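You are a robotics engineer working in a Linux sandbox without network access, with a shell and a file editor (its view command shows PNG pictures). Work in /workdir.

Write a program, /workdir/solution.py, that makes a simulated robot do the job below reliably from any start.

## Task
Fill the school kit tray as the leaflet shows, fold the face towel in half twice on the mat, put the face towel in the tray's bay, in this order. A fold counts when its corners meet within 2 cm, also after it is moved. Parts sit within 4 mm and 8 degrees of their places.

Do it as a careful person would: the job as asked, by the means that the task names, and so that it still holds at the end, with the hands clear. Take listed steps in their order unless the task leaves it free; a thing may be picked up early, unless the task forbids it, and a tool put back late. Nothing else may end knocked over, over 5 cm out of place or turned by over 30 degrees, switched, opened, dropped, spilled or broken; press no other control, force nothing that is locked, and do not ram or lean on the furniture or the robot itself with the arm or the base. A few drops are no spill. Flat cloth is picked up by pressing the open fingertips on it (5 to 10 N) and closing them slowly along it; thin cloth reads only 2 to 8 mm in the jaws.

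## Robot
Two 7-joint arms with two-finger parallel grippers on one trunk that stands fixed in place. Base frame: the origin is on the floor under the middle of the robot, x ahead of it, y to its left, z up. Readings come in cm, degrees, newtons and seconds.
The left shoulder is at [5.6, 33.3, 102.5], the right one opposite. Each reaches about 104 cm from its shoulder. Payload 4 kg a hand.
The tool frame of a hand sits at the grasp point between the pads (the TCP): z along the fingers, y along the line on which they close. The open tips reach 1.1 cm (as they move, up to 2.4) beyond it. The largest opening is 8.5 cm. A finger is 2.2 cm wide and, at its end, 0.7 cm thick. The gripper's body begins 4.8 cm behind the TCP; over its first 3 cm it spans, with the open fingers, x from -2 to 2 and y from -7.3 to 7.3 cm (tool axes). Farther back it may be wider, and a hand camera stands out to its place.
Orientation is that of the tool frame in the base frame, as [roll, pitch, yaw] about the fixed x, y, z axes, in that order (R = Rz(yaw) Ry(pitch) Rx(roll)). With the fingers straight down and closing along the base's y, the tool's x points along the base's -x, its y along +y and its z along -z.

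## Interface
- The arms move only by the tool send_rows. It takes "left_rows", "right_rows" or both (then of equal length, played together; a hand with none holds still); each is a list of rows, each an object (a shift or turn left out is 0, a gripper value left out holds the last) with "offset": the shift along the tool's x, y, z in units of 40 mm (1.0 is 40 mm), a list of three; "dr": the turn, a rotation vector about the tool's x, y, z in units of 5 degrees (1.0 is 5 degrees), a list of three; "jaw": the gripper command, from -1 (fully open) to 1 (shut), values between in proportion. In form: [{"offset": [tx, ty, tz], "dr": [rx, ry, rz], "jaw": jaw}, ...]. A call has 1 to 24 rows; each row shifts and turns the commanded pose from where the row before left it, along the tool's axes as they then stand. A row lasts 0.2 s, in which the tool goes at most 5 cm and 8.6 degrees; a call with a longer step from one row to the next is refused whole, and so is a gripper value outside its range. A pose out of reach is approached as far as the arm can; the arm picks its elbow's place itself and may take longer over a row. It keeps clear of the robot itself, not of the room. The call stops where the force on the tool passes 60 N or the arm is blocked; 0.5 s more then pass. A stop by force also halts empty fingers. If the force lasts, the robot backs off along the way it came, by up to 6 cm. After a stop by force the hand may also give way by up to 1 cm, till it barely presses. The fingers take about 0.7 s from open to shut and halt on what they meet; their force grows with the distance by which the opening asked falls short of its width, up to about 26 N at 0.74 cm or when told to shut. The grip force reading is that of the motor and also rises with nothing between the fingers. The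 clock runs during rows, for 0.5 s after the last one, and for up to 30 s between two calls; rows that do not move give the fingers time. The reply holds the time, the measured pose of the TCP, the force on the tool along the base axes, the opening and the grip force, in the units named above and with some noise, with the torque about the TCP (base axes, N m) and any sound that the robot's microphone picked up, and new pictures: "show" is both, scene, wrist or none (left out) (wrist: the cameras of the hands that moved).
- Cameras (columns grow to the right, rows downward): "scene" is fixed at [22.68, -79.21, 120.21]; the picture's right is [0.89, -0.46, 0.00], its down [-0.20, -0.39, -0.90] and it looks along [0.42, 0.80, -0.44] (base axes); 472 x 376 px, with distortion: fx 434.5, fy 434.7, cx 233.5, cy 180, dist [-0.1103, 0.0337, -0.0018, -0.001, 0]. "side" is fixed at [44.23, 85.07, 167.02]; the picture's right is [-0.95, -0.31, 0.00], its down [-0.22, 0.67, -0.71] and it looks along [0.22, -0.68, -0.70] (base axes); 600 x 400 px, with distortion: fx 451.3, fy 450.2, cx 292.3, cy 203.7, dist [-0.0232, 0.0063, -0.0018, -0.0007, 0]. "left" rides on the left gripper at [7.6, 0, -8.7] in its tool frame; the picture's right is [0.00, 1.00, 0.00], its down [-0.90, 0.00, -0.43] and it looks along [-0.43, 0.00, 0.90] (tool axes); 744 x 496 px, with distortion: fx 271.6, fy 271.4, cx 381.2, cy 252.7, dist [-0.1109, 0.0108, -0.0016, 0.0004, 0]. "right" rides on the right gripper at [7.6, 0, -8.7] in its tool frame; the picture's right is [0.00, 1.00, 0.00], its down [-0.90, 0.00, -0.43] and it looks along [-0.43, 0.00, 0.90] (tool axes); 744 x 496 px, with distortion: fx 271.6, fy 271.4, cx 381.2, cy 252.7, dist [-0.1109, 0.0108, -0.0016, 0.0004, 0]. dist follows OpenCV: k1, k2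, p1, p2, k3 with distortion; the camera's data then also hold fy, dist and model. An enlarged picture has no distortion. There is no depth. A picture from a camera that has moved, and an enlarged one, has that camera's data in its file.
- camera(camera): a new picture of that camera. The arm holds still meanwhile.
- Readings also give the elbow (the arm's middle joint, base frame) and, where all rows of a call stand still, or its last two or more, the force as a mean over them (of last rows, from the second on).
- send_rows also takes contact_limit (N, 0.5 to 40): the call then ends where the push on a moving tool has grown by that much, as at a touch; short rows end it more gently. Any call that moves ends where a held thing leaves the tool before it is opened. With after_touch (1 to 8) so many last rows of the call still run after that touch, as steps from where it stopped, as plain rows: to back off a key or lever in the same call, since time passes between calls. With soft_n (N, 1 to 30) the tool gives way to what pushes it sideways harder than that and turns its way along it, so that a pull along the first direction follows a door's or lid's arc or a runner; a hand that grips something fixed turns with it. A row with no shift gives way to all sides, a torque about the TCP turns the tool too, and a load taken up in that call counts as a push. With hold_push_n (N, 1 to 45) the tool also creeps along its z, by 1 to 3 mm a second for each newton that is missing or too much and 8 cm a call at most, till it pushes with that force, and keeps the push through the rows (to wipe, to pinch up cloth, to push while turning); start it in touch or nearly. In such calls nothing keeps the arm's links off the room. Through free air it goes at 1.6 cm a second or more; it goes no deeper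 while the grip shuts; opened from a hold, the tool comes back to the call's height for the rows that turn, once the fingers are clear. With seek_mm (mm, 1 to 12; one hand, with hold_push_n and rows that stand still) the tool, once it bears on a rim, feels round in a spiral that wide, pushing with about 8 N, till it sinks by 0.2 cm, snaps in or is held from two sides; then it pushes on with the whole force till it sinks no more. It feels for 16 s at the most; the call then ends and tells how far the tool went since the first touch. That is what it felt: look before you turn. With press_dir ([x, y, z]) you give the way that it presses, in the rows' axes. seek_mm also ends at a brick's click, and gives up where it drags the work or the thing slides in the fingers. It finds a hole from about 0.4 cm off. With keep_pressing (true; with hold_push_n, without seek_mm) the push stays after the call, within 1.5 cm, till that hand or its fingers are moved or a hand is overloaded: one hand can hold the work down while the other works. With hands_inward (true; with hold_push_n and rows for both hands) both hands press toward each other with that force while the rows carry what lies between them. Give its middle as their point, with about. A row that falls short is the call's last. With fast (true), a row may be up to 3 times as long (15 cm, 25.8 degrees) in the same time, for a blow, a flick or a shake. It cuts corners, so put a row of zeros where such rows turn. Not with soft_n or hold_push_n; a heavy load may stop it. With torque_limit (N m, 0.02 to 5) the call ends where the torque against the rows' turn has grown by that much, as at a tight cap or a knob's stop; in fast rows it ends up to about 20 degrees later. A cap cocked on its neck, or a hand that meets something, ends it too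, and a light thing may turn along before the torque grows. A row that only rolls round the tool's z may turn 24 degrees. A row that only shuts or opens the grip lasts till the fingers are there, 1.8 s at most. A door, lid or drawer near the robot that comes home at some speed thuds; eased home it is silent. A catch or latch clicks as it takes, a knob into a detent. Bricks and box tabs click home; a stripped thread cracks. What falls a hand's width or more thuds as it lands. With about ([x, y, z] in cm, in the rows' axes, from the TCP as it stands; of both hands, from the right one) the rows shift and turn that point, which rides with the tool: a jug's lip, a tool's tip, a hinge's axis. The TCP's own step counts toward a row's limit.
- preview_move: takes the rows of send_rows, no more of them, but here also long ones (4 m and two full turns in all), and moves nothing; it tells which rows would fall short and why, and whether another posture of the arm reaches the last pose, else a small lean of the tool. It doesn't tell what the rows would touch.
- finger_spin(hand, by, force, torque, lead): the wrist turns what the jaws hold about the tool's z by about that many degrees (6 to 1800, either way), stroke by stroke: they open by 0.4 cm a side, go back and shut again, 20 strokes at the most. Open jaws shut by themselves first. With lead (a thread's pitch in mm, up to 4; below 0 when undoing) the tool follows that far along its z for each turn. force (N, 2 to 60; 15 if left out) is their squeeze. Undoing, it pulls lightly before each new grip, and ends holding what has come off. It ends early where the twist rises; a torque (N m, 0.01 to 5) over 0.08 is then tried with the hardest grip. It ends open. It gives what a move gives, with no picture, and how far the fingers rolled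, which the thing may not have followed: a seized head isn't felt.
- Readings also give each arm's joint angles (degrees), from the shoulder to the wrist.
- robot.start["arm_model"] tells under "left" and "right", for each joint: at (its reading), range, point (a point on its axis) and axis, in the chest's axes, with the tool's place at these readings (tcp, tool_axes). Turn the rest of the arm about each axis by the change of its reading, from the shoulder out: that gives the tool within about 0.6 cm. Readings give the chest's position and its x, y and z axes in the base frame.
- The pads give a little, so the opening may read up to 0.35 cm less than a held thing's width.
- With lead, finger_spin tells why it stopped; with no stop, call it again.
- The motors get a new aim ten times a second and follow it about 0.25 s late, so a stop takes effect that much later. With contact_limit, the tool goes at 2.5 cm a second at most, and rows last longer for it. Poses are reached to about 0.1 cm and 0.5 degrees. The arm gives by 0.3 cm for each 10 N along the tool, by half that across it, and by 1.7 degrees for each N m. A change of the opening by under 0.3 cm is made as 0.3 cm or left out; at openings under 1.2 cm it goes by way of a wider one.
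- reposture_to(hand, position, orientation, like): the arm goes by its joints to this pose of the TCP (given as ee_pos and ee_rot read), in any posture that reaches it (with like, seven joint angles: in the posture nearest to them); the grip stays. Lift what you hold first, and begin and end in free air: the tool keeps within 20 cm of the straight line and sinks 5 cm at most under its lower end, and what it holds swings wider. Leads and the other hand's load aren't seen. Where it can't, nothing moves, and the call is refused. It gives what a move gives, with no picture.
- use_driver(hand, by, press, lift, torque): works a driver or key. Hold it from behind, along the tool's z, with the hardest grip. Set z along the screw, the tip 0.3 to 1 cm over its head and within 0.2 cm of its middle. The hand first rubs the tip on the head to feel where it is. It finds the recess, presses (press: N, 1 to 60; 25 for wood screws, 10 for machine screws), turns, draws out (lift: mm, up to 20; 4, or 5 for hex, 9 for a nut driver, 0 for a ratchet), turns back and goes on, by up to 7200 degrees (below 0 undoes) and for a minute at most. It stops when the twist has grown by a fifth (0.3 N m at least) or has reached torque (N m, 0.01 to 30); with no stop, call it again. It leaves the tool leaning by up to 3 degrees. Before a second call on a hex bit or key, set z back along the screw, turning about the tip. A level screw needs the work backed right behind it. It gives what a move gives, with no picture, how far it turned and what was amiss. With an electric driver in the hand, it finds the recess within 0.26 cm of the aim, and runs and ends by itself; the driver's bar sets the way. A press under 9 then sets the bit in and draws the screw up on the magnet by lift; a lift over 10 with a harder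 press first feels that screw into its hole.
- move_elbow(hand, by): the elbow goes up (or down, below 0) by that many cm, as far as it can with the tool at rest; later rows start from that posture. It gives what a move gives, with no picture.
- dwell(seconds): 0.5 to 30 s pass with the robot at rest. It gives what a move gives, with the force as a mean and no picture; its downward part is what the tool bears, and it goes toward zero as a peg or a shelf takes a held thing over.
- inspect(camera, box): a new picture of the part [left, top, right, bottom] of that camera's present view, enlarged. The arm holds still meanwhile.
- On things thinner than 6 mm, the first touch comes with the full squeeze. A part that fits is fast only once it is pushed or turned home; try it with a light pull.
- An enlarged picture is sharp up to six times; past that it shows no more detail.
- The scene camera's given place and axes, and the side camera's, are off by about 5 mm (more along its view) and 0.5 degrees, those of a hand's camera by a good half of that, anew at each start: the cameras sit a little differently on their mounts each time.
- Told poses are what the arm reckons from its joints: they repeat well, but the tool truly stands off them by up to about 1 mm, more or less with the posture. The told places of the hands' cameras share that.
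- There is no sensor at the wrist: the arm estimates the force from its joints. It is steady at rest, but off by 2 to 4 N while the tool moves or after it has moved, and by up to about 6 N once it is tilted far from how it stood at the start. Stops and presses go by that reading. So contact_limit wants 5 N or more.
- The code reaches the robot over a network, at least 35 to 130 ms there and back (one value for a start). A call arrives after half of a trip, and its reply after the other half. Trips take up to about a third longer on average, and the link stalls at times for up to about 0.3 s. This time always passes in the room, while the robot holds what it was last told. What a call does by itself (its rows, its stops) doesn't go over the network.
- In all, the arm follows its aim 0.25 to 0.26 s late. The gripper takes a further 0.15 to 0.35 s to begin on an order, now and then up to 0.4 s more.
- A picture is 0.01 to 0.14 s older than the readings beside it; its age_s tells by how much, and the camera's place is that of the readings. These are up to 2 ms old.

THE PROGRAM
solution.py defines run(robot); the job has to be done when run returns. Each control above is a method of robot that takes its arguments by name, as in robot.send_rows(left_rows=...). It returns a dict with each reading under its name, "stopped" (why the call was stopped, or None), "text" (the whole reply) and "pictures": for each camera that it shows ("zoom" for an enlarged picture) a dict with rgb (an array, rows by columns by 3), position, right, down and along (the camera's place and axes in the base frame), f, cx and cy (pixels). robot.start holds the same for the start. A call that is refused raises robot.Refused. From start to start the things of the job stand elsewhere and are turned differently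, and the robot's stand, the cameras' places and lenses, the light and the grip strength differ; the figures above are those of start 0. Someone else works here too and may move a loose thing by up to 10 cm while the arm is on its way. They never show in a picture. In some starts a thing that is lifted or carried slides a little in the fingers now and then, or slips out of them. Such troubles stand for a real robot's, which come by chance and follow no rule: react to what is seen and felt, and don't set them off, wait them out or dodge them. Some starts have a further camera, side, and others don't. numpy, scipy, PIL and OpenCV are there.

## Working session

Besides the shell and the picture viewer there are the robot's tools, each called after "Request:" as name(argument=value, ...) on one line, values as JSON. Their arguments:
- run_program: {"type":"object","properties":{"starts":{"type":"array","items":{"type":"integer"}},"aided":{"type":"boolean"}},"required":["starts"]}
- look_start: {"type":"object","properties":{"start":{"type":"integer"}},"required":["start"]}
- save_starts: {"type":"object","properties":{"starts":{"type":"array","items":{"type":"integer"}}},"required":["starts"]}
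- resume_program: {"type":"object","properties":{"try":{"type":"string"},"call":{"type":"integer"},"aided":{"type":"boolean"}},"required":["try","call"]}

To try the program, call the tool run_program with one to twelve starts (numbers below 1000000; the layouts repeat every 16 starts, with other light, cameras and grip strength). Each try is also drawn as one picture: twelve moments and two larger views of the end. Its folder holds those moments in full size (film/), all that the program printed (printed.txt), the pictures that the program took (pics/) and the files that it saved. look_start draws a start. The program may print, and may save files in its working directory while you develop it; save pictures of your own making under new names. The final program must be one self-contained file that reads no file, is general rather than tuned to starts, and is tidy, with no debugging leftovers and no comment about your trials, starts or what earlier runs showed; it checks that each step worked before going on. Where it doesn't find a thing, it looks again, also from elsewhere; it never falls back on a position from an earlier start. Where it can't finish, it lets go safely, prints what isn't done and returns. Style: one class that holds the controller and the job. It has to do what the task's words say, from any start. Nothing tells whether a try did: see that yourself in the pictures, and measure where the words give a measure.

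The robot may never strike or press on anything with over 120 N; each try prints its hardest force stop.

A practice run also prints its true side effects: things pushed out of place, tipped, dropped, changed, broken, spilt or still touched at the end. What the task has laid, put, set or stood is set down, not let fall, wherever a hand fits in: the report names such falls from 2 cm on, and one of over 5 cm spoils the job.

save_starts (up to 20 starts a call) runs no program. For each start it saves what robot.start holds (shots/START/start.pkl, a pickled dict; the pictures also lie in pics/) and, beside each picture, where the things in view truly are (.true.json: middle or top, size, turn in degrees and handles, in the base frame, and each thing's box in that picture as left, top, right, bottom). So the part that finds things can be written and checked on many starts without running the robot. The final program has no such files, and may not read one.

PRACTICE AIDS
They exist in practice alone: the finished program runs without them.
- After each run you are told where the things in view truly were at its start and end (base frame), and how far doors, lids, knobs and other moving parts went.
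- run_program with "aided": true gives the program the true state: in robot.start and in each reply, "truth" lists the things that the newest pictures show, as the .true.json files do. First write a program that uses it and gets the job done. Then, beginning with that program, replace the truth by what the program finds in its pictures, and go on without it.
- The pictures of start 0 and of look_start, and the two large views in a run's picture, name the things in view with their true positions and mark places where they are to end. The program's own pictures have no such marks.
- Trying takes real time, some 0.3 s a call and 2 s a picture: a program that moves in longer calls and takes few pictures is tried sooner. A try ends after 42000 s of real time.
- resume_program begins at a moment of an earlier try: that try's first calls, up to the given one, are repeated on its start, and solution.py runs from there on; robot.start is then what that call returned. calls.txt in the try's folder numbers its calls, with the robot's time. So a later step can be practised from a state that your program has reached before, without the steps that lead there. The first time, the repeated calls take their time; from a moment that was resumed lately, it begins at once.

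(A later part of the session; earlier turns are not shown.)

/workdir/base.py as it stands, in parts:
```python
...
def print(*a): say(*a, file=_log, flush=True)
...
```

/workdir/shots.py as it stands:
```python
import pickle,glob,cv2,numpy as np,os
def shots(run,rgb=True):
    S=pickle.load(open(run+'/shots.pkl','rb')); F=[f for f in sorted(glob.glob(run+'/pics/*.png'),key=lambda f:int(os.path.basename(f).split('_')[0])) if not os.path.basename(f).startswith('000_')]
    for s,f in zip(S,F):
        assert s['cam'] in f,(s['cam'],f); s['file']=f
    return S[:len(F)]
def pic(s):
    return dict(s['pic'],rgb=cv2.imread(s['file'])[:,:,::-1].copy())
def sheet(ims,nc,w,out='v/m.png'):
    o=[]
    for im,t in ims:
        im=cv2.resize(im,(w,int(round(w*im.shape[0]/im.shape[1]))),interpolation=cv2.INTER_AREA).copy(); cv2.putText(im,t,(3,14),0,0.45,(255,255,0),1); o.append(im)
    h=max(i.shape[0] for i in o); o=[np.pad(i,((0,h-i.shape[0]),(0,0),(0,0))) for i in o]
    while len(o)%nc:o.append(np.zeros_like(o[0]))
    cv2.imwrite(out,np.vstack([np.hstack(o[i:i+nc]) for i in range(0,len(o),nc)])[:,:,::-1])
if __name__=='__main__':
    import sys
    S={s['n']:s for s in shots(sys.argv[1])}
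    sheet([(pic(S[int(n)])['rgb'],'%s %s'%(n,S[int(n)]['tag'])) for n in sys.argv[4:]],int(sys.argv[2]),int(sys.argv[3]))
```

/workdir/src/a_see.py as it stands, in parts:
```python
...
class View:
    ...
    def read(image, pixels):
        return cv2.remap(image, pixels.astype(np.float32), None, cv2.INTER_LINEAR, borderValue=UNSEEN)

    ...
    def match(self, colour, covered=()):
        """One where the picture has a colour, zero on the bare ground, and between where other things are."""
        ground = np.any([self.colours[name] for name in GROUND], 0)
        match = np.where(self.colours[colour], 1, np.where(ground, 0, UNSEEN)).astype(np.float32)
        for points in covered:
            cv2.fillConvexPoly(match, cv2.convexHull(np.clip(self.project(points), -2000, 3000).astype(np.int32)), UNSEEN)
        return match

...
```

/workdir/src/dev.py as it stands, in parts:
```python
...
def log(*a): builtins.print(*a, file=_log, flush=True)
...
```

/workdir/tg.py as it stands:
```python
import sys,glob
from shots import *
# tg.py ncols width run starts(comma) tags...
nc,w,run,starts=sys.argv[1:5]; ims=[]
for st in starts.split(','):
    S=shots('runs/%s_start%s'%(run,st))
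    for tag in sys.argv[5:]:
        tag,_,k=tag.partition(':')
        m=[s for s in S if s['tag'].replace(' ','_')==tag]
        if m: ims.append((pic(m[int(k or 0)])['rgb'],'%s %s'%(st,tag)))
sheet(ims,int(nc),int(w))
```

View /workdir/v/m.png

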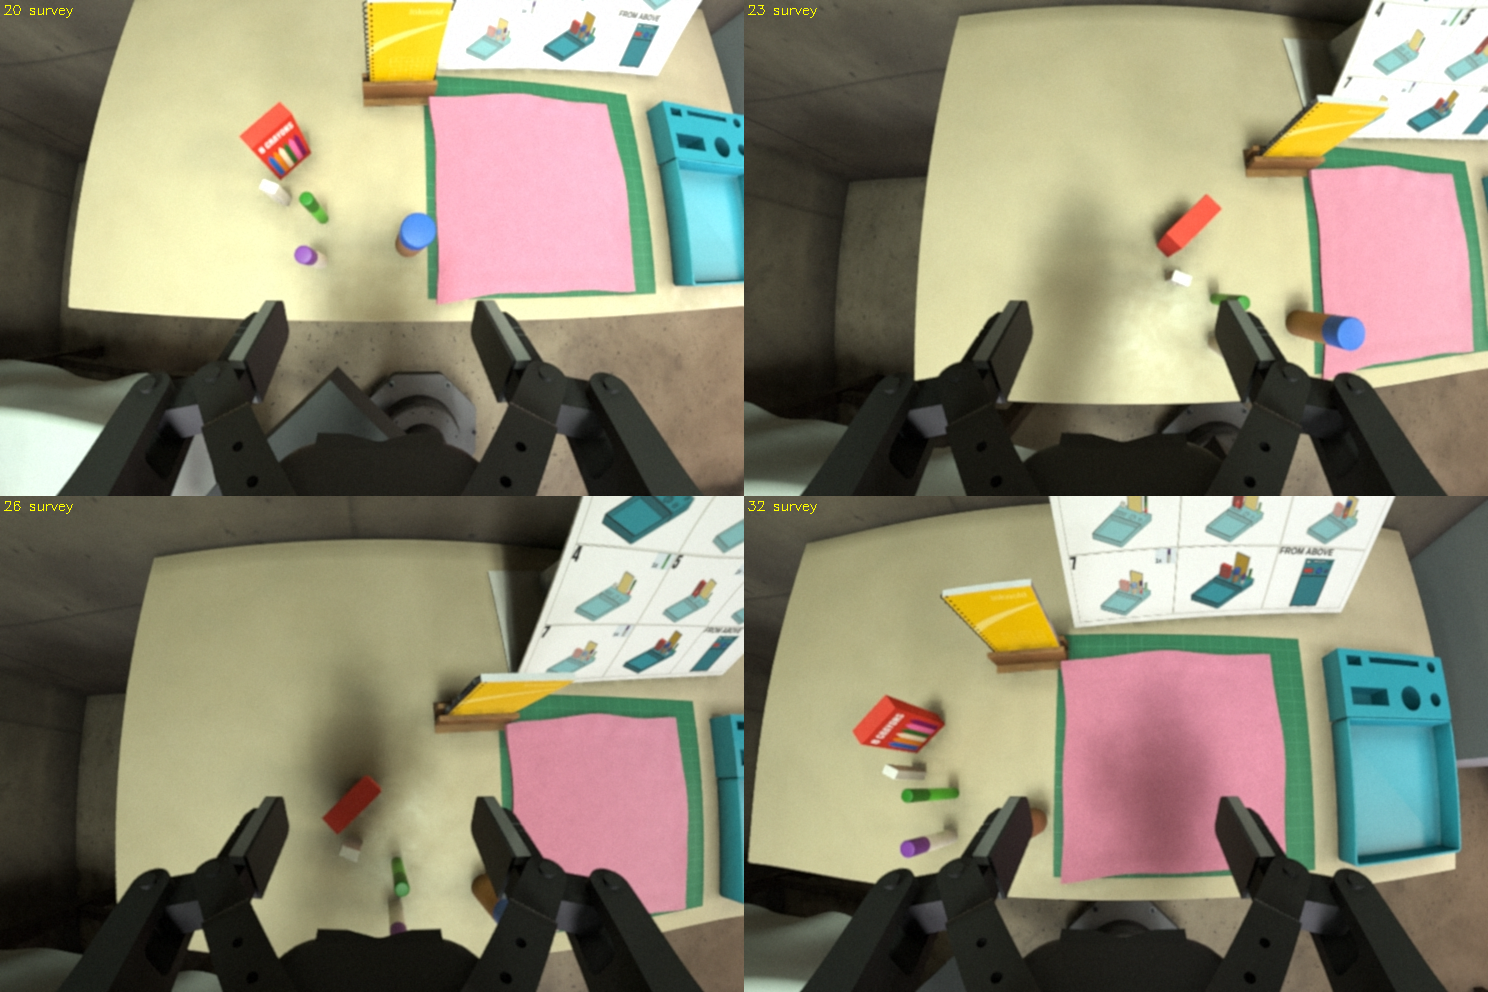

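```bash
cd /workdir; grep -B3 -A6 "out of reach" runs/038_start200/log.txt | grep -v "^      err" | cut -c1-300 | head -30; echo; awk '/== insert/{n++} n==1' runs/038_start202/log.txt | grep -v "^      err\|picture" | cut -c1-220 | head -44; python tg.py 2 744 038 202 insert:2 insert:3 insert:4 insert:5
```

```text
151 t221 send 2 L [76.99 31.63 80.95] F [0.5, 0.9, -1.8] w 1.27 15.1 q [172, -65, 138, 62, 71, 66, -96] 
== stand down real 818
152 t225 send 24 L [68.75  8.71 83.18] F [-0.3, 1.3, -1.2] w 1.27 14.8 q [176, -80, 91, 70, 96, 90, -75]  left hand out of reach, approached as far as the arm can: row 13 (row 13: joint 1 at its end (1 is at the shoulder); short by 2.1 cm and 3.0 degrees)
== unwind real 832
153 t226 send 5 L [68.81  8.95 85.11] F [-0.3, 1.5, -1.1] w 1.27 14.7 q [175, -76, 95, 69, 91, 88, -74]  left hand out of reach, approached as far as the arm can: row 1 (row 1: joint 1 at its end (1 is at the shoulder); short by 2.0 cm and 0.0 degrees)
154 t229 send 10 L [ 45.7   36.61 106.5 ] F [-0.7, -0.5, 0.0] w 1.27 15.1 q [124, -49, 74, 90, 48, 102, -79] 
155 reposture_to REFUSED it found no way there; nothing moved
156 t232 send 11 L [ 45.78  36.46 106.55] F [-2.1, -1.0, -0.1] w 1.27 14.6 q [89, -103, 51, 131, 68, 51, -75] 
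--
158 t234 send 7 L [ 45.76  36.28 106.46] F [-1.5, -1.1, -1.0] w 1.27 14.7 q [86, -117, 58, 134, 71, 40, -65] stopped in row 4 (left hand): the arm was blocked (upper arm on something outside); the commanded pose is now the measured one the left upper arm leant on something, up to 22 N stops so far: 
159 t239 send 24 L [50.54  2.92 94.87] F [-3.0, 1.3, -0.9] w 1.27 14.2 q [162, -71, 81, 84, 56, 81, -68]  stops so far: 1
160 t241 send 15 L [51.64 -4.84 92.11] F [-2.3, 0.9, -0.8] w 1.27 14.8 q [175, -66, 92, 80, 61, 75, -55]  left hand out of reach, approached as far as the arm can: row 4 (row 4: joint 1 at its end (1 is at the shoulder); short by 0.6 cm and 2.0 degrees) stops so far: 1
Traceback (most recent call last):
  File "solution.py", line 1806, in f
    try: return getattr(KitPacker, name)(self, *a)
                ~~~~~~~~~~~~~~~~~~~~~~~~^^^^^^^^^^
  File "solution.py", line 1308, in put_in
--
166 t259 send 10 R [ 43.01 -52.02  99.94] F [2.0, 0.8, 0.2] w 8.47 0.1 q [-55, 14, -30, 102, 2, 56, 26]  stops so far: 1
== stand down real 974
167 t264 send 24 L [51.44 -5.15 88.21] F [-1.7, 0.4, -0.4] w 1.27 14.7 q [176, -68, 92, 95, 82, 70, -50]  left hand out of reach, approached as far as the arm can: row 22 (row 22: joint 1 at its end (1 is at the shoulder); short by 0.7 cm and 0.0 degrees) stops so far: 1
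== unwind real 993
168 t266 send 4 L [ 51.56  -4.92 103.2 ] F [-2.0, 0.2, -0.8] w 1.27 15.8 q [175, -53, 88, 81, 63, 78, -37]  stops so far: 1
169 t268 send 10 L [ 45.76  36.39 106.72] F [-0.4, -1.3, -0.8] w 1.27 14.7 q [124, -46, 77, 90, 46, 100, -42]  stops so far: 1

== insert real 422
60 t124 send 24 R [ 72.77 -31.36  93.26] F [0.3, 1.2, 1.6] w 0.71 41.4 q [8, 60, -6, 33, 24, 91, -94] 
61 t126 send 4 R [ 73.22 -32.5   93.3 ] F [1.3, 1.1, 0.9] w 0.71 40.2 q [8, 61, -4, 31, 24, 92, -100] 
62 t130 send 19 L [ 50.67 -13.22  93.44] F [0.9, 0.0, 0.0] w 8.53 0.1 q [1, 55, -68, 87, 48, 40, 8] 
      fit support 1.00 [-0.02  0.02 -0.03] [ 0.01 -0.01  0.11] 0.2s
   tray [ 59.66 -35.9   73.  ] yaw 0.0 tilt 0.0 err [0.06 0.1 ] 0.0
      fit support 0.91 [-0.   -0.01 -0.04] [ 0.2  -0.06  0.03] 0.4s
      fit support 0.74 [-0.04  0.01  0.21] [-0.25 -1.12 -0.14] 0.1s
   HELD notebook [ 73.18 -35.66  78.81] yaw 0.2 tilt 0.9 | centre err [0.   0.13 0.11] true tilt 90 yaw -90.0 change [ 0.01 -0.   -0.21] [0.25 1.12 0.14]
67 t134 send 2 R [ 73.16 -32.47  92.22] F [-0.1, 1.5, 0.2] w 0.71 41.0 q [9, 61, -4, 33, 24, 90, -102] 
68 t135 send 3 R [ 73.17 -32.46  91.33] F [1.7, 1.3, 1.8] w 0.71 40.4 q [9, 61, -4, 34, 24, 89, -102] 
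69 t137 send 7 R [ 73.19 -32.48  91.11] F [1.6, 2.1, 1.6] w 0.71 40.6 q [9, 61, -4, 34, 24, 89, -102] stopped in row 7 (right hand): the force on the tool changed by as much as was asked; the commanded pose now lies on t
      fit support 1.00 [-0.03  0.01 -0.  ] [ 0.01 -0.   -0.04] 0.2s
   tray [ 59.63 -35.88  73.  ] yaw -0.0 tilt 0.0 err [0.03 0.12] -0.0
      fit support 0.89 [-0.01 -0.02 -0.03] [ 0.19 -0.06  0.02] 0.2s
      fit support 0.72 [-0.    0.   -0.02] [-0.08  0.12 -0.09] 0.1s
   HELD notebook [ 73.15 -35.87  76.71] yaw 0.2 tilt 0.2 | centre err [-0.03  0.14  0.11] true tilt 90 yaw -90.0 change [ 0.   -0.    0.02] [ 0.08 -0.12  0.09]
74 t141 send 3 R [ 73.2  -32.44  93.57] F [1.1, 0.8, 0.7] w 0.71 40.8 q [9, 60, -4, 31, 23, 92, -100] 
      fit support 1.00 [ 0.02  0.02 -0.02] [ 0.01 -0.    0.03] 0.2s
   tray [ 59.65 -35.86  73.  ] yaw 0.0 tilt 0.0 err [0.05 0.14] 0.0
      fit support 0.91 [ 0.   -0.03 -0.04] [ 0.22 -0.04  0.04] 0.3s
      fit support 0.68 [-0.    0.01 -0.02] [ 0.09  0.33 -0.04] 0.1s
   HELD notebook [ 73.18 -35.77  79.14] yaw 0.3 tilt 0.1 | centre err [-0.01  0.12  0.14] true tilt 90 yaw -90.0 change [ 0.01 -0.01  0.02] [-0.09 -0.33  0.04]
79 t145 send 2 R [ 73.19 -32.54  92.07] F [0.2, 2.5, -0.2] w 0.71 41.1 q [9, 61, -4, 33, 23, 90, -101] 
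80 t146 send 2 R [ 73.15 -32.55  91.25] F [0.4, 1.6, 1.6] w 0.71 40.9 q [9, 61, -3, 34, 24, 89, -102] 
81 t148 send 7 R [ 73.14 -32.65  91.09] F [0.8, 1.9, 1.4] w 0.71 40.9 q [8, 61, -3, 34, 23, 88, -102] stopped in row 6 (right hand): the force on the tool changed by as much as was asked; the commanded pose now lies on t
      fit support 1.00 [-0.04 -0.02 -0.03] [ 0.01 -0.01  0.03] 0.2s
   tray [ 59.61 -35.88  73.  ] yaw 0.0 tilt 0.0 err [0.01 0.11] 0.0
      fit support 0.90 [-0.01 -0.03 -0.04] [ 0.2  -0.09  0.05] 0.3s
      fit support 0.71 [-0.    0.    0.04] [-0.06  0.18 -0.09] 0.1s
   HELD notebook [ 73.12 -35.89  76.65] yaw -0.2 tilt 0.1 | centre err [-0.07  0.11  0.15] true tilt 90 yaw -90.0 change [ 0.01 -0.   -0.04] [ 0.06 -0.18  0.09]
86 t152 send 3 R [ 73.12 -32.39  93.52] F [1.8, 0.5, 0.6] w 0.71 40.8 q [9, 60, -3, 31, 23, 92, -101] 
      fit support 1.00 [ 0.06  0.01 -0.03] [ 0.01 -0.01  0.01] 0.2s
   tray [ 59.67 -35.87  73.  ] yaw 0.1 tilt 0.0 err [0.07 0.12] 0.1
      fit support 0.91 [ 0.01 -0.02 -0.04] [ 0.21 -0.04  0.07] 0.3s
      fit support 0.71 [ 0.02 -0.   -0.06] [ 0.14 -0.32  0.03] 0.1s
   HELD notebook [ 73.1  -35.64  79.17] yaw -0.1 tilt 0.3 | centre err [-0.    0.12  0.17] true tilt 90 yaw -90.0 change [-0.03 -0.    0.06] [-0.14  0.32 -0.03]
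91 t156 send 2 R [ 73.31 -32.45  91.98] F [1.0, 1.3, 1.7] w 0.71 40.6 q [9, 61, -3, 33, 23, 90, -101] 
92 t156 send 2 R [ 73.26 -32.51  91.31] F [0.8, 0.6, 1.0] w 0.71 41.5 q [9, 61, -3, 34, 23, 89, -102] 
93 t158 send 7 R [ 73.28 -32.5   91.09] F [1.6, 0.1, 1.8] w 0.71 41.2 q [9, 61, -2, 34, 23, 89, -102] stopped in row 6 (right hand): the force on the tool changed by as much as was asked; the commanded pose now lies on t
      fit support 1.00 [-0.03 -0.03 -0.02] [ 0.01 -0.   -0.02] 0.2s
   tray [ 59.64 -35.9   73.  ] yaw 0.0 tilt 0.0 err [0.04 0.1 ] 0.0
      fit support 0.90 [-0.   -0.01 -0.04] [ 0.19 -0.07  0.04] 0.3s
      fit support 0.70 [-0.02 -0.01  0.05] [-0.13  0.12 -0.07] 0.1s
```

View /workdir/v/m.png

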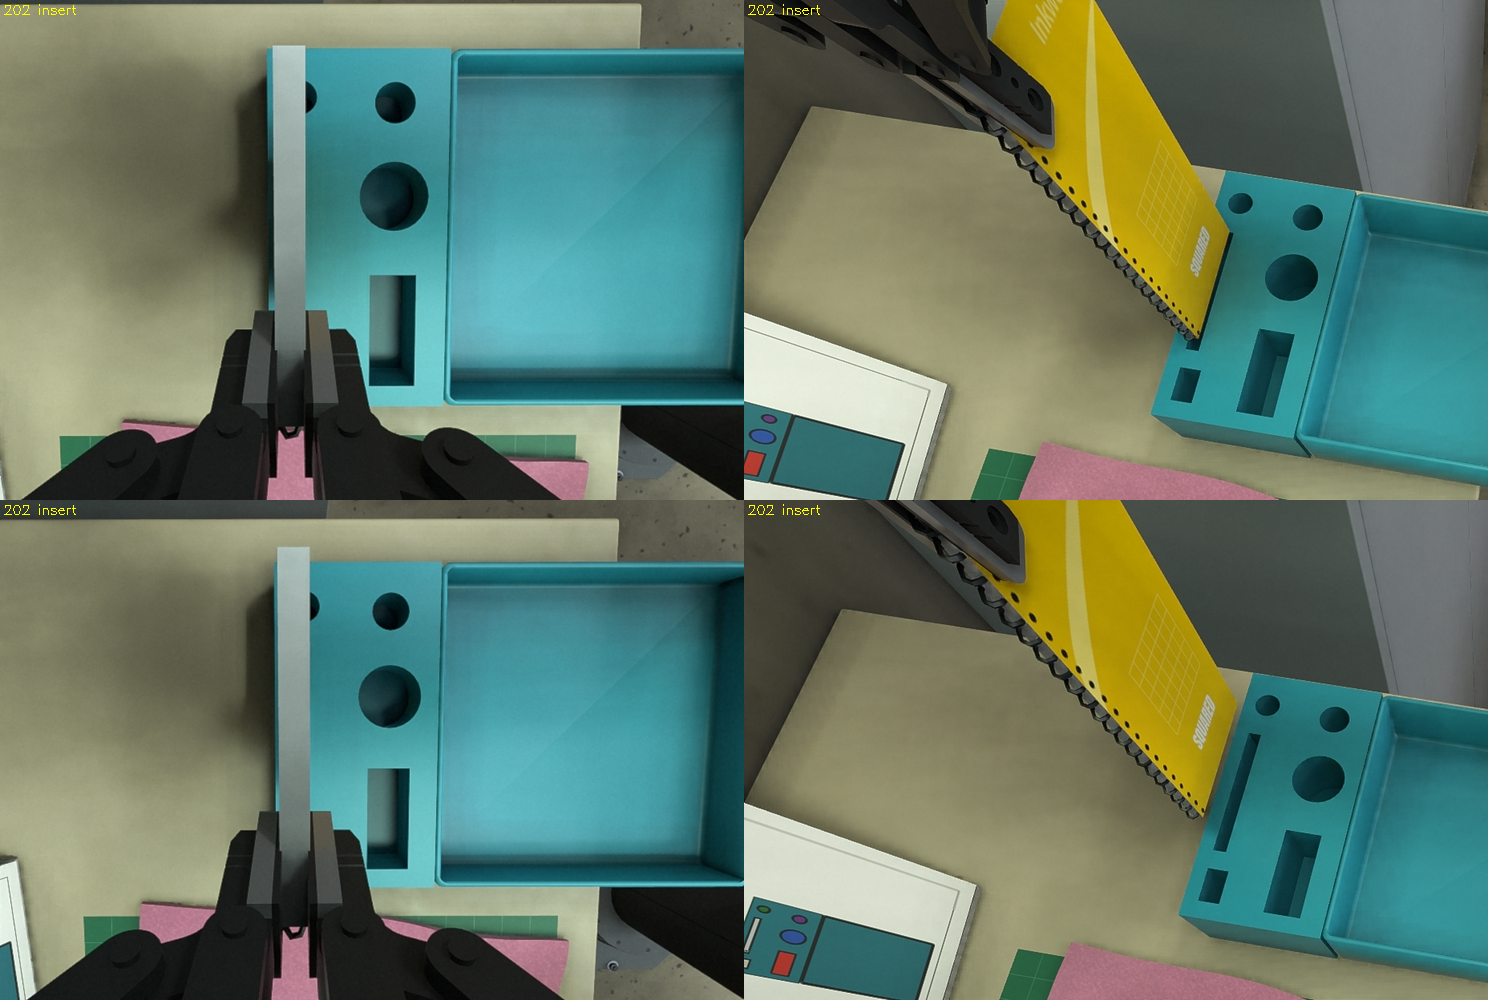

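```bash
cd /workdir; cat > tn.py <<'E'
import re,glob,sys,numpy as np
from scipy.spatial.transform import Rotation as Ro
np.set_printoptions(suppress=True,precision=2,linewidth=200)
name=sys.argv[1]; sock={'notebook':(13.5,0),'eraser':(13.21,7.51),'highlighter':(13.21,-7.41),'crayon box':(8,5.61),'pencil tube':(8,-2),'glue stick':(8,-7.11)}[name]
for d in sorted(sum([glob.glob('runs/%s_*'%r) for r in sys.argv[2:]],[])):
    try: L=open(d+'/log.txt').read().split('\n')
    except: continue
    out=[];tray=None;stop=False
    for l in L:
        m=re.match(r'   tray \[(.*?)\] yaw (\S+).* err \[(.*?)\] (\S+)',l)
        if m: tray=np.array(m[1].split(),float),float(m[2]),np.r_[np.array(m[3].split(),float),0],float(m[4])
        if re.match(r'\d+ t\d+ send',l): q=l
        m=re.match(r'   HELD %s \[(.*?)\] yaw (\S+) tilt (\S+) \| centre err \[(.*?)\]'%name,l)
        if m:
            p=np.array(m[1].split(),float); e=np.array(m[4].split(),float); R=Ro.from_euler('z',tray[1],degrees=True).as_matrix()
            f=(p-tray[0])@R-[*sock,3.5]; t=f-(e-tray[2])@R
            if f[2]<.7 and abs(f[0])<1: out.append('%s(%.2f %.2f|%.2f %.2f y%.1f)'%('IN' if f[2]<-.5 else '--',*f[:2],*t[:2],(float(m[2])-tray[1]+90)%180-90))
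    if out: print(d[5:],len(out),*out[:50])
E
ls runs | cut -d_ -f1 | uniq -c | tr '\n' ' '; python tn.py notebook 02? 03? | cut -c1-1500
```

```text
      1 002       1 003       1 004       1 005       1 006       4 007       8 009       8 010      12 011      12 012      12 013       1 014       1 015      12 016       1 017       4 018       4 019       1 020       1 021       1 022       1 023       8 024       1 025       1 026       1 027       1 028       1 029       1 030       1 031       1 032       1 033      10 034      12 035      12 036      12 037      12 038 038_start200 6 --(0.13 0.14|0.03 0.35 y0.1) --(0.04 0.36|0.01 0.60 y0.1) --(0.09 0.05|-0.00 0.25 y0.2) --(-0.05 0.04|-0.18 0.23 y0.2) --(0.02 0.29|-0.07 0.61 y0.1) IN(-0.01 -0.17|-0.10 0.05 y0.0)
038_start201 1 IN(-0.09 0.01|-0.14 0.06 y0.0)
038_start202 46 --(0.02 0.01|0.08 -0.01 y0.2) --(0.01 -0.01|0.09 -0.01 y-0.2) --(0.08 -0.01|0.18 -0.03 y-0.1) --(-0.11 -0.20|-0.01 -0.18 y0.1) --(-0.05 -0.01|0.07 -0.01 y0.0) --(0.04 -0.27|0.17 -0.32 y0.1) --(-0.08 -0.17|-0.04 -0.20 y0.0) --(-0.02 -0.09|0.09 -0.13 y-0.1) --(0.18 0.24|0.30 0.19 y-0.1) --(-0.09 -0.09|-0.01 -0.15 y0.2) --(0.03 0.12|0.16 0.09 y0.1) --(0.03 -0.18|0.20 -0.26 y0.1) --(0.06 -0.23|0.23 -0.17 y-0.2) --(0.02 -0.04|0.19 -0.04 y-0.2) --(0.11 -0.06|0.27 -0.13 y-0.1) --(-0.12 -0.23|0.02 -0.37 y0.2) --(0.09 -0.11|0.20 -0.09 y0.0) --(-0.03 -0.25|0.08 -0.41 y0.0) --(0.02 -0.16|0.20 -0.32 y-0.1) --(-0.02 -0.13|0.10 -0.33 y-0.3) --(0.08 0.00|0.26 -0.16 y-0.2) --(-0.08 0.06|0.12 -0.14 y-0.2) --(0.07 0.11|0.20 -0.05 y-0.2) --(0.02 -0.32|0.17 -0.44 y0.1) --(-0.04 0.01|0.07 -0.10 y0.3) --(0.03 -0.08|0.21 -0.15 y0.2) --(0.16 -0.16|0.28 -0.26 y0.2) --(-0.06 0.13|0.10 -0.01 y-0.3) --(0.04 0.13|0.19 -0.02 y0.2) --(-0.03 -0.25|0.08 -0.31 y-0.1) --(-0.03 -0.07|0.09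 -0.15 y0.1) --(0.03 -0.06|0.21 -0.19 y0.1) --(0.18 -0.10|0.28 -0.25 y0.2) --(-0.10 -0.01|0.10 -0.12 y0.2) --(0.03 0.24|0.20 0.11 y-0.4) --(0.02 -0.28|0.18 -0.45 y0.1) --(-0.13 -0.18|0.05 -0.31 y-0.2) --(-0.06 -0.10|0.17 -0.28 y-0.3) --(0.11 -0.05|0.30 -0.23 y-0.1) --(-0.03 0.15|0.22 -0.12 y0.3) --(0.03 0.07|0.20 -0.09 y0.1) --(0.00 -0.38|0.20 -0.50 y0.1) --(0.02 0.01|0.23 -0.23 y-0.1) --(0.02 0.11|0.21 -0.15 y-0.2) --(0.08 0.04|0.17 -0.04 y0.0) IN(-0.08 0.12|-0.01 -0.00 y0.1)
038_start203 1 IN(0.03 -0.05|0.03 -0.13 y0.2)
038_start204 2 --(-0.02 0.02|-0.12 0.24 y-0.1) IN(0.00 0.05|-0.03 0.19 y0.0)
038_start205 1 IN(0.00 0.01|0.00 0.16 y0.3)
038_start206 1 IN(0.05 -0.09|0.00 0.07 y-0.4)
038_start207 2 --(0.12 -0.08|-0.05 0.31 y0.2) IN(0.10 -0.03|-0.05 0.30 y0.0)
038_start208 1 IN(0.06 0.01|0.01 0.12 y-0.1)
038_start209 4 --(-0.04 -0.04|-0.01 0.19 y-0.3) --(-0.02 -0.00|-0.03 0.15 y0.4) --(0.12 0.04|0.17 0.19 y0.0) IN(-0.10 -0.04|-0.11 0.12 y0.0)
038_start210 1 IN(0.02 0.01|0.10 0.07 y0.1)
038_start214 1 IN(0.07 -0.07|0.03 -0.07 y-0.4)
```

```bash
cd /workdir; sed -n 66,72p runs/038_start202/calls.txt | cut -c1-200; cat > solution.py <<'E'
import numpy as np
from scipy.spatial.transform import Rotation
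def run(robot):
    s=robot.start; h='right'
    R=Rotation.from_euler('xyz',s[h+'_ee_rot'],degrees=True).as_matrix()
    print(s[h+'_ee_pos'],s[h+'_ee_rot'])
    r=robot.send_rows(right_rows=[{}]*3,hold_push_n=8,seek_mm=4,press_dir=(-R[2]).tolist(),show='wrist')
    print('\n'.join(l for l in r['text'].split('\n') if not l.startswith(('left','truth','chest'))))
    r=robot.camera(camera='left')
    for t in r['truth']:
        if 'notebook' in t['name'] and 'stand' not in t['name'] or 'bay' in t['name']: print(t)
E
```

```text
66 132.7 s inspect
67 134.3 s send_rows
68 135.4 s send_rows
69 137.3 s send_rows
70 138.4 s dwell
71 138.4 s inspect
72 139.5 s dwell
```

Request:
resume_program(try="038_start202", call=69, aided=true)

```text
start 202: the program ran to its end; ended at 155 s after 2 calls; force stops 0; side effects: kit book is still touched; picture: runs/039_start202/film.png
truly, at the start (base frame, cm): crayon box middle [61.7, 32.2, 77.7], turned -85.0 degrees; yellow squared notebook middle [77.4, 20.4, 80.6], turned -113.0 degrees; eraser middle [71.9, 36.0, 75.8], turned -119.0 degrees; pencil tube middle [66.2, 23.7, 78.0], turned -22.0 degrees; glue stick middle [55.7, 17.4, 77.2], turned -90.0 degrees; highlighter middle [67.0, 36.2, 77.5], turned -79.0 degrees; face towel middle [70.7, -7.5, 73.3], its own corners [[56.2, 9.3, 73.3], [54.0, -20.9, 73.4], [84.3, -23.6, 73.3], [86.4, 6.5, 73.6]], 100% lying open; mat top [71.6, -4.5, 73.0], turned -90.0 degrees; tray's bay top [65.6, -36.0, 73.4], turned -90.0 degrees; kit tray middle [70.6, -36.0, 74.7], turned -90.0 degrees
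truly, at the end (base frame, cm): crayon box middle [61.7, 32.2, 77.7], turned -85.0 degrees; yellow squared notebook middle [72.9, -36.3, 83.6], turned -89.0 degrees; eraser middle [71.9, 36.0, 75.8], turned -119.0 degrees; pencil tube middle [66.2, 23.7, 78.0], turned -22.0 degrees; glue stick middle [55.7, 17.4, 77.2], turned -90.0 degrees; highlighter middle [67.0, 36.2, 77.5], turned -79.0 degrees; face towel middle [70.7, -7.5, 73.3], its own corners [[56.2, 9.3, 73.3], [54.0, -20.9, 73.4], [84.3, -23.6, 73.3], [86.4, 6.5, 73.6]], 100% lying open; mat top [71.6, -4.5, 73.0], turned -90.0 degrees; tray's bay top [54.6, -36.0, 73.4], turned -90.0 degrees; kit tray middle [59.6, -36.0, 74.8], turned -90.0 degrees; leaflet middle [100.6, -5.0, 86.3], turned -85.0 degrees
truly, parts that move: left steel cupboard door turns from 0 (shut) to 105 (open) degrees: 0 at the start, 0 to 0 on the way, 0 at the end
[73.19, -32.47, 91.1] [-179.8, -21.2, -90.0]
time: 154.5
right_ee_pos: [72.64, -32.51, 90.6]
right_ee_rot: [-178.6, -23.2, -89.3]
right_contact_force: [1.5, 1.9, 9.5]
right_mean force: [1.44, 1.79, 8.67]
right_torque: [-0.3, 0.25, -0.03]
right_grip_width: 0.71
right_grip_force: 40.7
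right_joint angles: [10.3, 58.8, -1.5, 40.8, 24.5, 84.0, -103.6]
right_elbow: [41.51, -27.1, 124.3]
right joints allow a turn about the tool's z of: [80.0, -290.0]
the right tool went since the first touch: [-0.55, -0.04, -0.5]
{'name': 'yellow squared notebook', 'centre': [72.9, -36.3, 83.6], 'size': [9.4, 14.6, 0.7], 'yaw': -89.0, 'tilt': 91, 'foot_top_z': [76.0, 91.1]}
{'name': "tray's bay", 'top': [54.6, -36.0, 73.4], 'size': [19.2, 19.2], 'yaw': -90.0}
```

```bash
cd /workdir; for p in eraser highlighter "crayon box" "pencil tube" "glue stick"; do echo $p; python tn.py "$p" 038 | cut -c10-200 | awk '{printf "%s | ", $0} END{print ""}'; done; grep -n "== \|PLAN\|Failed\|Slipped\|stopped\|HELD\|RESULT\|examined" runs/038_start204/log.txt | grep -v "contact\|changed by" | cut -c1-230 | sed -n 12,75p
```

```text
eraser
200 1 IN(0.07 0.01|-0.02 0.10 y-0.3) | 201 1 IN(0.06 -0.02|0.06 -0.00 y0.3) | 202 4 --(0.11 0.09|0.20 -0.12 y0.0) --(0.08 0.05|0.19 -0.10 y-0.1) --(0.13 0.00|0.20 -0.14 y-0.1) IN(-0.15 0.10|-0.14 -0.06 y0.0) | 203 1 IN(0.04 0.09|0.08 -0.01 y0.2) | 204 1 IN(-0.02 -0.01|-0.00 0.03 y-0.3) | 205 1 IN(-0.00 -0.04|0.02 0.00 y0.2) | 206 1 IN(-0.01 -0.04|-0.06 -0.01 y-0.3) | 207 1 IN(0.02 0.09|-0.06 0.10 y0.2) | 208 1 IN(0.02 0.05|0.00 0.03 y-0.2) | 209 1 IN(0.04 -0.06|-0.02 0.04 y0.2) | 214 1 IN(-0.00 -0.04|-0.01 -0.10 y-0.1) | 
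highlighter
200 1 IN(-0.01 0.07|-0.02 0.21 y44.9) | 201 1 IN(-0.14 -0.01|-0.04 0.08 y0.0) | 202 1 IN(-0.00 0.07|-0.08 0.11 y60.1) | 203 1 IN(-0.04 -0.02|-0.15 -0.14 y75.0) | 204 1 IN(0.06 0.06|0.03 0.06 y45.1) | 205 1 IN(0.03 0.01|0.06 -0.04 y74.7) | 206 1 IN(0.08 -0.05|-0.01 -0.05 y74.6) | 207 1 IN(0.02 -0.02|0.00 -0.07 y45.2) | 208 1 IN(0.06 0.01|0.04 -0.01 y45.3) | 209 1 IN(-0.04 -0.03|-0.02 -0.00 y74.9) | 214 1 IN(-0.03 -0.11|0.00 -0.17 y-0.1) | 
crayon box
200 1 IN(0.06 0.08|0.07 0.25 y0.1) | 201 1 IN(-0.04 -0.05|0.02 0.04 y0.1) | 202 1 IN(-0.07 0.01|-0.02 0.01 y-0.1) | 203 1 IN(-0.01 0.01|0.00 -0.02 y0.1) | 204 2 --(0.13 -0.00|0.25 -0.05 y0.2) IN(0.01 0.11|0.12 0.08 y0.1) | 205 1 IN(-0.03 0.07|0.04 0.03 y0.0) | 206 1 IN(-0.04 0.02|-0.08 0.03 y0.0) | 207 1 IN(0.02 0.02|0.01 0.01 y0.0) | 208 1 IN(0.01 0.03|0.10 0.09 y-0.3) | 209 1 IN(0.12 -0.05|0.11 0.07 y-0.1) | 214 1 IN(-0.04 -0.06|-0.01 -0.07 y0.2) | 
pencil tube
200 1 IN(0.08 0.06|0.05 0.08 y0.2) | 201 1 IN(-0.03 -0.01|0.02 0.07 y0.1) | 202 1 IN(-0.03 0.05|0.02 0.02 y44.9) | 203 1 IN(-0.04 -0.08|-0.09 -0.14 y-0.2) | 204 1 IN(-0.00 -0.07|-0.01 -0.01 y60.0) | 205 1 IN(-0.07 0.07|-0.03 0.06 y-45.0) | 206 1 IN(0.08 -0.00|0.09 -0.07 y-44.8) | 207 1 IN(0.11 0.00|0.07 0.07 y0.2) | 208 1 IN(-0.10 -0.02|-0.14 0.03 y44.9) | 209 1 IN(0.03 -0.14|0.01 -0.08 y45.0) | 214 1 IN(-0.03 0.01|-0.06 -0.08 y0.1) | 
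glue stick
200 1 IN(0.03 0.01|0.02 0.06 y60.0) | 201 1 IN(0.05 0.00|0.06 0.10 y-15.2) | 202 1 IN(-0.07 0.02|-0.01 -0.05 y60.0) | 203 1 IN(0.05 0.00|-0.00 -0.09 y60.1) | 204 1 IN(0.07 0.04|-0.03 0.13 y59.9) | 205 1 IN(0.06 0.08|0.06 0.02 y59.7) | 206 1 IN(0.07 -0.04|0.10 -0.04 y60.3) | 207 1 IN(-0.03 -0.01|-0.06 0.03 y60.2) | 208 1 IN(-0.03 -0.02|0.01 0.00 y60.3) | 209 1 IN(0.03 -0.07|-0.00 0.06 y60.1) | 214 1 IN(-0.03 0.02|-0.04 -0.02 y-14.9) | 
157:   HELD notebook [ 73.04 -31.14  78.73] yaw 0.0 tilt 0.4 | centre err [ 0.04 -0.3  -0.17] true tilt 90 yaw -90.0 change [ 0.06  0.   -0.06] [ 0.09 -0.08  0.11]
170:   HELD notebook [ 73.02 -31.12  75.68] yaw 0.1 tilt 0.3 | centre err [ 0.05 -0.24 -0.02] true tilt 90 yaw -90.0 change [ 0.01 -0.01  0.11] [ 0.02 -0.13  0.07]
176:== check seat real 615
185:RESULT notebook [ 73.02 -31.16  73.4 ] yaw 0.1 tilt 0.0 | centre err [ 0.02 -0.16  0.  ] true tilt 90 yaw -90.0
186:PLAN eraser 12 left lean 27 az 90->-59 skew 0 + right lean -15 az -59->90 skew 0
189:== take eraser real 642
204:== stand down real 689
213:   HELD eraser [ 55.35 -29.71  77.07] yaw -150.3 tilt 0.9 | centre err [-0.08  0.13  0.07] true tilt 1 yaw 120.0 change [ 0.06 -0.04 -0.08] [ 0.18 -0.7  -0.07]
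224:== take eraser real 778
238:== insert real 823
239:128 t238 send 24 R [ 64.5  -26.57  85.14] F [-0.2, 0.2, 1.1] w 0.04 0.2 q [3, 51, -9, 64, 8, 70, 6] stopped in row 13 (right hand): the held thing left the tool; the commanded pose is now the measured one stopped in row 13 (ri
267:    raise Slipped('something slipped out of the fingers')
268:<run_path>.Slipped: something slipped out of the fingers
270:== recover something slipped out of the fingers real 836
281:== examine eraser [ 58.37 -27.29  74.03] real 864
292:   examined eraser [ 55.63 -26.72  74.08] yaw 41.7 tilt 89.8 | centre err [0.04 0.08 0.1 ] true tilt 90 yaw 75.0
293:PLAN eraser 166 right lean 60 az -14->105 skew 0 + right lean 10 az 15->-89 skew 0
294:== take eraser real 907
301:149 t274 send 7 R [ 63.33 -28.38  83.3 ] F [0.0, 0.9, -0.1] w 3.76 0.1 q [-2, 63, -8, 45, 0, 90, -18] stopped in row 7 (right hand): the arm was blocked (hand on something outside); the commanded pose is now the measured one s
318:    raise Failed('the hand met something on its way to the ' + part.name)
319:<run_path>.Failed: the hand met something on its way to the eraser
321:== recover the hand met something on its way to the eraser real 959
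327:PLAN eraser 167 right lean 60 az -14->105 skew 0 + right lean 10 az 15->-89 skew 0
328:== take eraser real 972
335:160 t292 send 7 R [ 63.46 -28.42  83.23] F [0.6, -0.1, 0.0] w 3.8 0.0 q [-2, 63, -10, 44, 2, 91, -19] stopped in row 7 (right hand): the arm was blocked (hand on something outside); the commanded pose is now the measured one s
352:    raise Failed('the hand met something on its way to the ' + part.name)
353:<run_path>.Failed: the hand met something on its way to the eraser
355:== recover the hand met something on its way to the eraser real 1009
361:PLAN eraser 168 right lean 60 az -14->105 skew 0 + right lean 10 az 15->-89 skew 0
362:== take eraser real 1026
369:171 t309 send 7 R [ 62.12 -28.27  83.42] F [0.3, 0.8, -0.4] w 3.83 0.1 q [-2, 66, -9, 39, 0, 98, -18] stopped in row 7 (right hand): the force on the tool passed its limit at 60 N (the readings are from after the stop); the co
386:    raise Failed('the hand met something on its way to the ' + part.name)
387:<run_path>.Failed: the hand met something on its way to the eraser
389:== recover the hand met something on its way to the eraser real 1066
395:PLAN eraser 156 right lean 60 az -14->105 skew 0 + right lean 10 az 15->-89 skew 0
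396:== take eraser real 1080
420:    raise Failed('the hand met something on its way to the ' + part.name)
421:<run_path>.Failed: the hand met something on its way to the eraser
423:== recover the hand met something on its way to the eraser real 1118
437:PLAN eraser 155 right lean 60 az -17->105 skew 0 + right lean 10 az 15->-89 skew 0
438:== take eraser real 1150
459:== recover the eraser is not where it was real 1174
462:== unwind real 1178
473:== examine eraser [ 59.19 -27.24  74.  ] real 1205
484:   examined eraser [ 63.96 -28.27  74.2 ] yaw 45.1 tilt 90.4 | centre err [0.12 0.08 0.18] true tilt 90 yaw 70.0
485:PLAN eraser 20 left lean 60 az 160->0 skew 0 + right lean 10 az -89->-89 skew 0
488:== take eraser real 1266
503:== stand down real 1307
507:226 t409 send 17 R [ 46.61 -56.66  96.44] F [1.3, 0.3, 0.8] w 8.51 0.2 q [-60, 36, -18, 84, -20, 74, 92] stopped in row 9 (left hand): the held thing left the tool; the commanded pose is now the measured one stops so far: 3, t
538:    raise Slipped('something slipped out of the fingers')
539:<run_path>.Slipped: something slipped out of the fingers
541:== recover something slipped out of the fingers real 1342
555:== examine eraser [ 54.4  -29.31  74.04] real 1380
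566:   examined eraser [ 57.18 -29.4   74.07] yaw -65.1 tilt 90.1 | centre err [0.08 0.09 0.07] true tilt 90 yaw -90.0
567:PLAN eraser 16 left lean 50 az 180->0 skew 0 + right lean 10 az -89->-89 skew 0
570:== take eraser real 1441
585:== stand down real 1484
594:   HELD eraser [ 57.69 -29.46  77.35] yaw 0.1 tilt 0.7 | centre err [-0.03  0.02 -0.05] true tilt 1 yaw 90.0 change [0.19 0.06 0.12] [-0.21 -0.17 -0.14]
605:== take eraser real 1561
620:== insert real 1601
631:   HELD eraser [ 75.07 -23.53  79.05] yaw 0.5 tilt 0.4 | centre err [ 0.08 -0.05  0.15] true tilt 1 yaw 90.0 change [-0.13  0.03  0.11] [-0.15  0.7  -0.01]
644:   HELD eraser [ 74.98 -23.6   75.6 ] yaw -0.1 tilt 0.5 | centre err [ 0.1  -0.01  0.1 ] true tilt 1 yaw 90.0 change [-0.    0.   -0.01] [ 0.03  0.14 -0.  ]
650:== check seat real 1678
659:RESULT eraser [ 75.01 -23.59  73.4 ] yaw 0.2 tilt 0.0 | centre err [0.11 0.01 0.  ] true tilt 0 yaw 90.0
```

```bash
cd /workdir; for d in runs/0*; do [ -f $d/log.txt ] || continue; n=$(grep -c "== insert" $d/log.txt); [ $n -gt 0 ] || continue; s=$(awk '/== take/{p=$3} /left the tool/ && /send/{printf "%s@%s ", p, $1}' $d/log.txt); echo -n "${d:5}:$n${s:+ SLIP $s}; "; done; echo; grep -v "^      err\|picture" runs/038_start200/log.txt | awk '$1>=100 && $1<=152 || /^==|PLAN/' | sed -n 6,50p | cut -c1-200
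```

```text
017_start21:1; 018_start16:3; 018_start18:6; 018_start21:11; 018_start23:9; 038_start200:6; 038_start201:6; 038_start202:13; 038_start203:6; 038_start204:7 SLIP eraser@128 eraser@226 pencil@387 ; 038_start205:6; 038_start206:6; 038_start207:6; 038_start208:6; 038_start209:6; 038_start210:1; 038_start214:6; 
== take notebook real 257
== pass real 304
== insert real 413
102 t166 send 2 R [ 72.78 -33.71  91.96] F [0.4, -1.9, 1.0] w 0.72 23.8 q [-19, 64, -47, 35, 25, 88, 85] 
103 t167 send 3 R [ 72.77 -33.7   91.08] F [0.7, -2.1, 1.2] w 0.72 23.5 q [-20, 65, -47, 36, 25, 87, 84] 
104 t169 send 7 R [ 72.84 -33.72  90.55] F [-0.6, -2.8, -0.4] w 0.72 23.8 q [-20, 65, -47, 37, 24, 86, 85] stopped in row 6 (right hand): the force on the tool changed by as much as was asked; the com
109 t173 send 3 R [ 72.7  -33.6   93.31] F [-0.3, -3.0, -1.6] w 0.72 23.4 q [-19, 64, -47, 34, 24, 90, 85] 
114 t177 send 2 R [ 72.88 -33.43  92.11] F [0.3, -2.6, 0.3] w 0.72 23.8 q [-19, 64, -46, 35, 24, 88, 84] 
115 t178 send 3 R [ 72.82 -33.44  91.26] F [0.5, -1.7, 1.6] w 0.72 24.0 q [-19, 65, -46, 35, 24, 88, 84] 
116 t180 send 7 R [ 72.84 -33.71  90.54] F [0.2, -3.8, 8.4] w 0.72 23.6 q [-20, 65, -47, 37, 24, 86, 85] 
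121 t184 send 3 R [ 72.82 -33.5   92.61] F [1.0, -1.0, 0.8] w 0.72 24.2 q [-19, 63, -46, 36, 24, 88, 84] 
126 t188 send 1 R [ 72.86 -33.69  91.83] F [0.8, -1.0, 4.1] w 0.72 24.1 q [-18, 64, -46, 35, 24, 88, 84] 
127 t189 send 2 R [ 72.8  -33.8   91.07] F [1.8, -0.5, 4.1] w 0.72 23.8 q [-19, 64, -45, 37, 25, 86, 84] 
128 t191 send 7 R [ 72.87 -33.87  89.77] F [1.4, -0.6, 2.7] w 0.72 24.2 q [-19, 65, -45, 38, 24, 85, 84] 
133 t196 send 6 R [ 72.9  -33.66  87.71] F [0.9, -1.7, 3.0] w 0.72 24.4 q [-20, 66, -45, 40, 25, 82, 84] 
134 t197 send 1 R [ 72.9  -33.65  87.71] F [1.0, -1.8, 3.1] w 1.44 0.1 q [-20, 66, -45, 40, 25, 82, 84] 
135 t198 send 3 R [ 72.87 -33.59  91.39] F [0.3, -1.4, 0.3] w 1.44 0.1 q [-18, 64, -45, 36, 24, 87, 84] 
== check seat real 746
136 t199 send 1 R [ 72.89 -33.63  94.34] F [0.9, -2.2, -1.1] w 1.44 0.2 q [-17, 63, -45, 31, 23, 92, 85] 
PLAN eraser 11 left lean 27 az 51->-60 skew 0 + right lean -15 az -60->89 skew 0
141 t207 send 17 R [ 42.93 -51.89  99.97] F [1.5, -2.4, -0.4] w 1.44 0.0 q [-56, 14, -31, 103, 3, 56, 25] 
== take eraser real 773
142 t212 send 24 L [76.89 31.72 87.58] F [0.8, -0.4, -0.1] w 2.88 0.1 q [173, -60, 139, 58, 65, 71, -89] 
143 t213 send 1 L [77.   31.75 85.46] F [0.4, 1.6, 0.6] w 2.88 0.0 q [173, -61, 139, 60, 66, 69, -91] 
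148 t217 send 3 L [76.99 31.55 82.88] F [0.2, 1.0, 1.5] w 2.88 0.1 q [173, -63, 140, 61, 67, 67, -94] 
149 t219 send 7 L [77.   31.64 79.43] F [-0.7, 0.0, 0.7] w 2.88 0.1 q [172, -66, 139, 62, 72, 65, -97] 
150 t220 send 1 L [76.99 31.63 79.42] F [-0.7, 0.0, 0.7] w 1.27 14.2 q [172, -66, 139, 62, 72, 65, -97] 
151 t221 send 2 L [76.99 31.63 80.95] F [0.5, 0.9, -1.8] w 1.27 15.1 q [172, -65, 138, 62, 71, 66, -96] 
== stand down real 818
152 t225 send 24 L [68.75  8.71 83.18] F [-0.3, 1.3, -1.2] w 1.27 14.8 q [176, -80, 91, 70, 96, 90, -75]  left hand out of reach, approached as far as the arm can: row 13 (row 13: joint 1 at its end (
== unwind real 832
== recover the left arm cannot get there real 903
PLAN eraser 10 left lean 27 az -60->-60 skew 0 + right lean -15 az -60->89 skew 0
== stand down real 974
== unwind real 993
== take eraser real 1140
== insert real 1185
== check seat real 1283
PLAN highlighter 8 right lean 35 az 31->44 skew 0
== take highlighter real 1308
== insert real 1343
== check seat real 1442
PLAN crayon box 3 right lean 20 az 51->0 skew 0
== take crayon box real 1466
== insert real 1502
```

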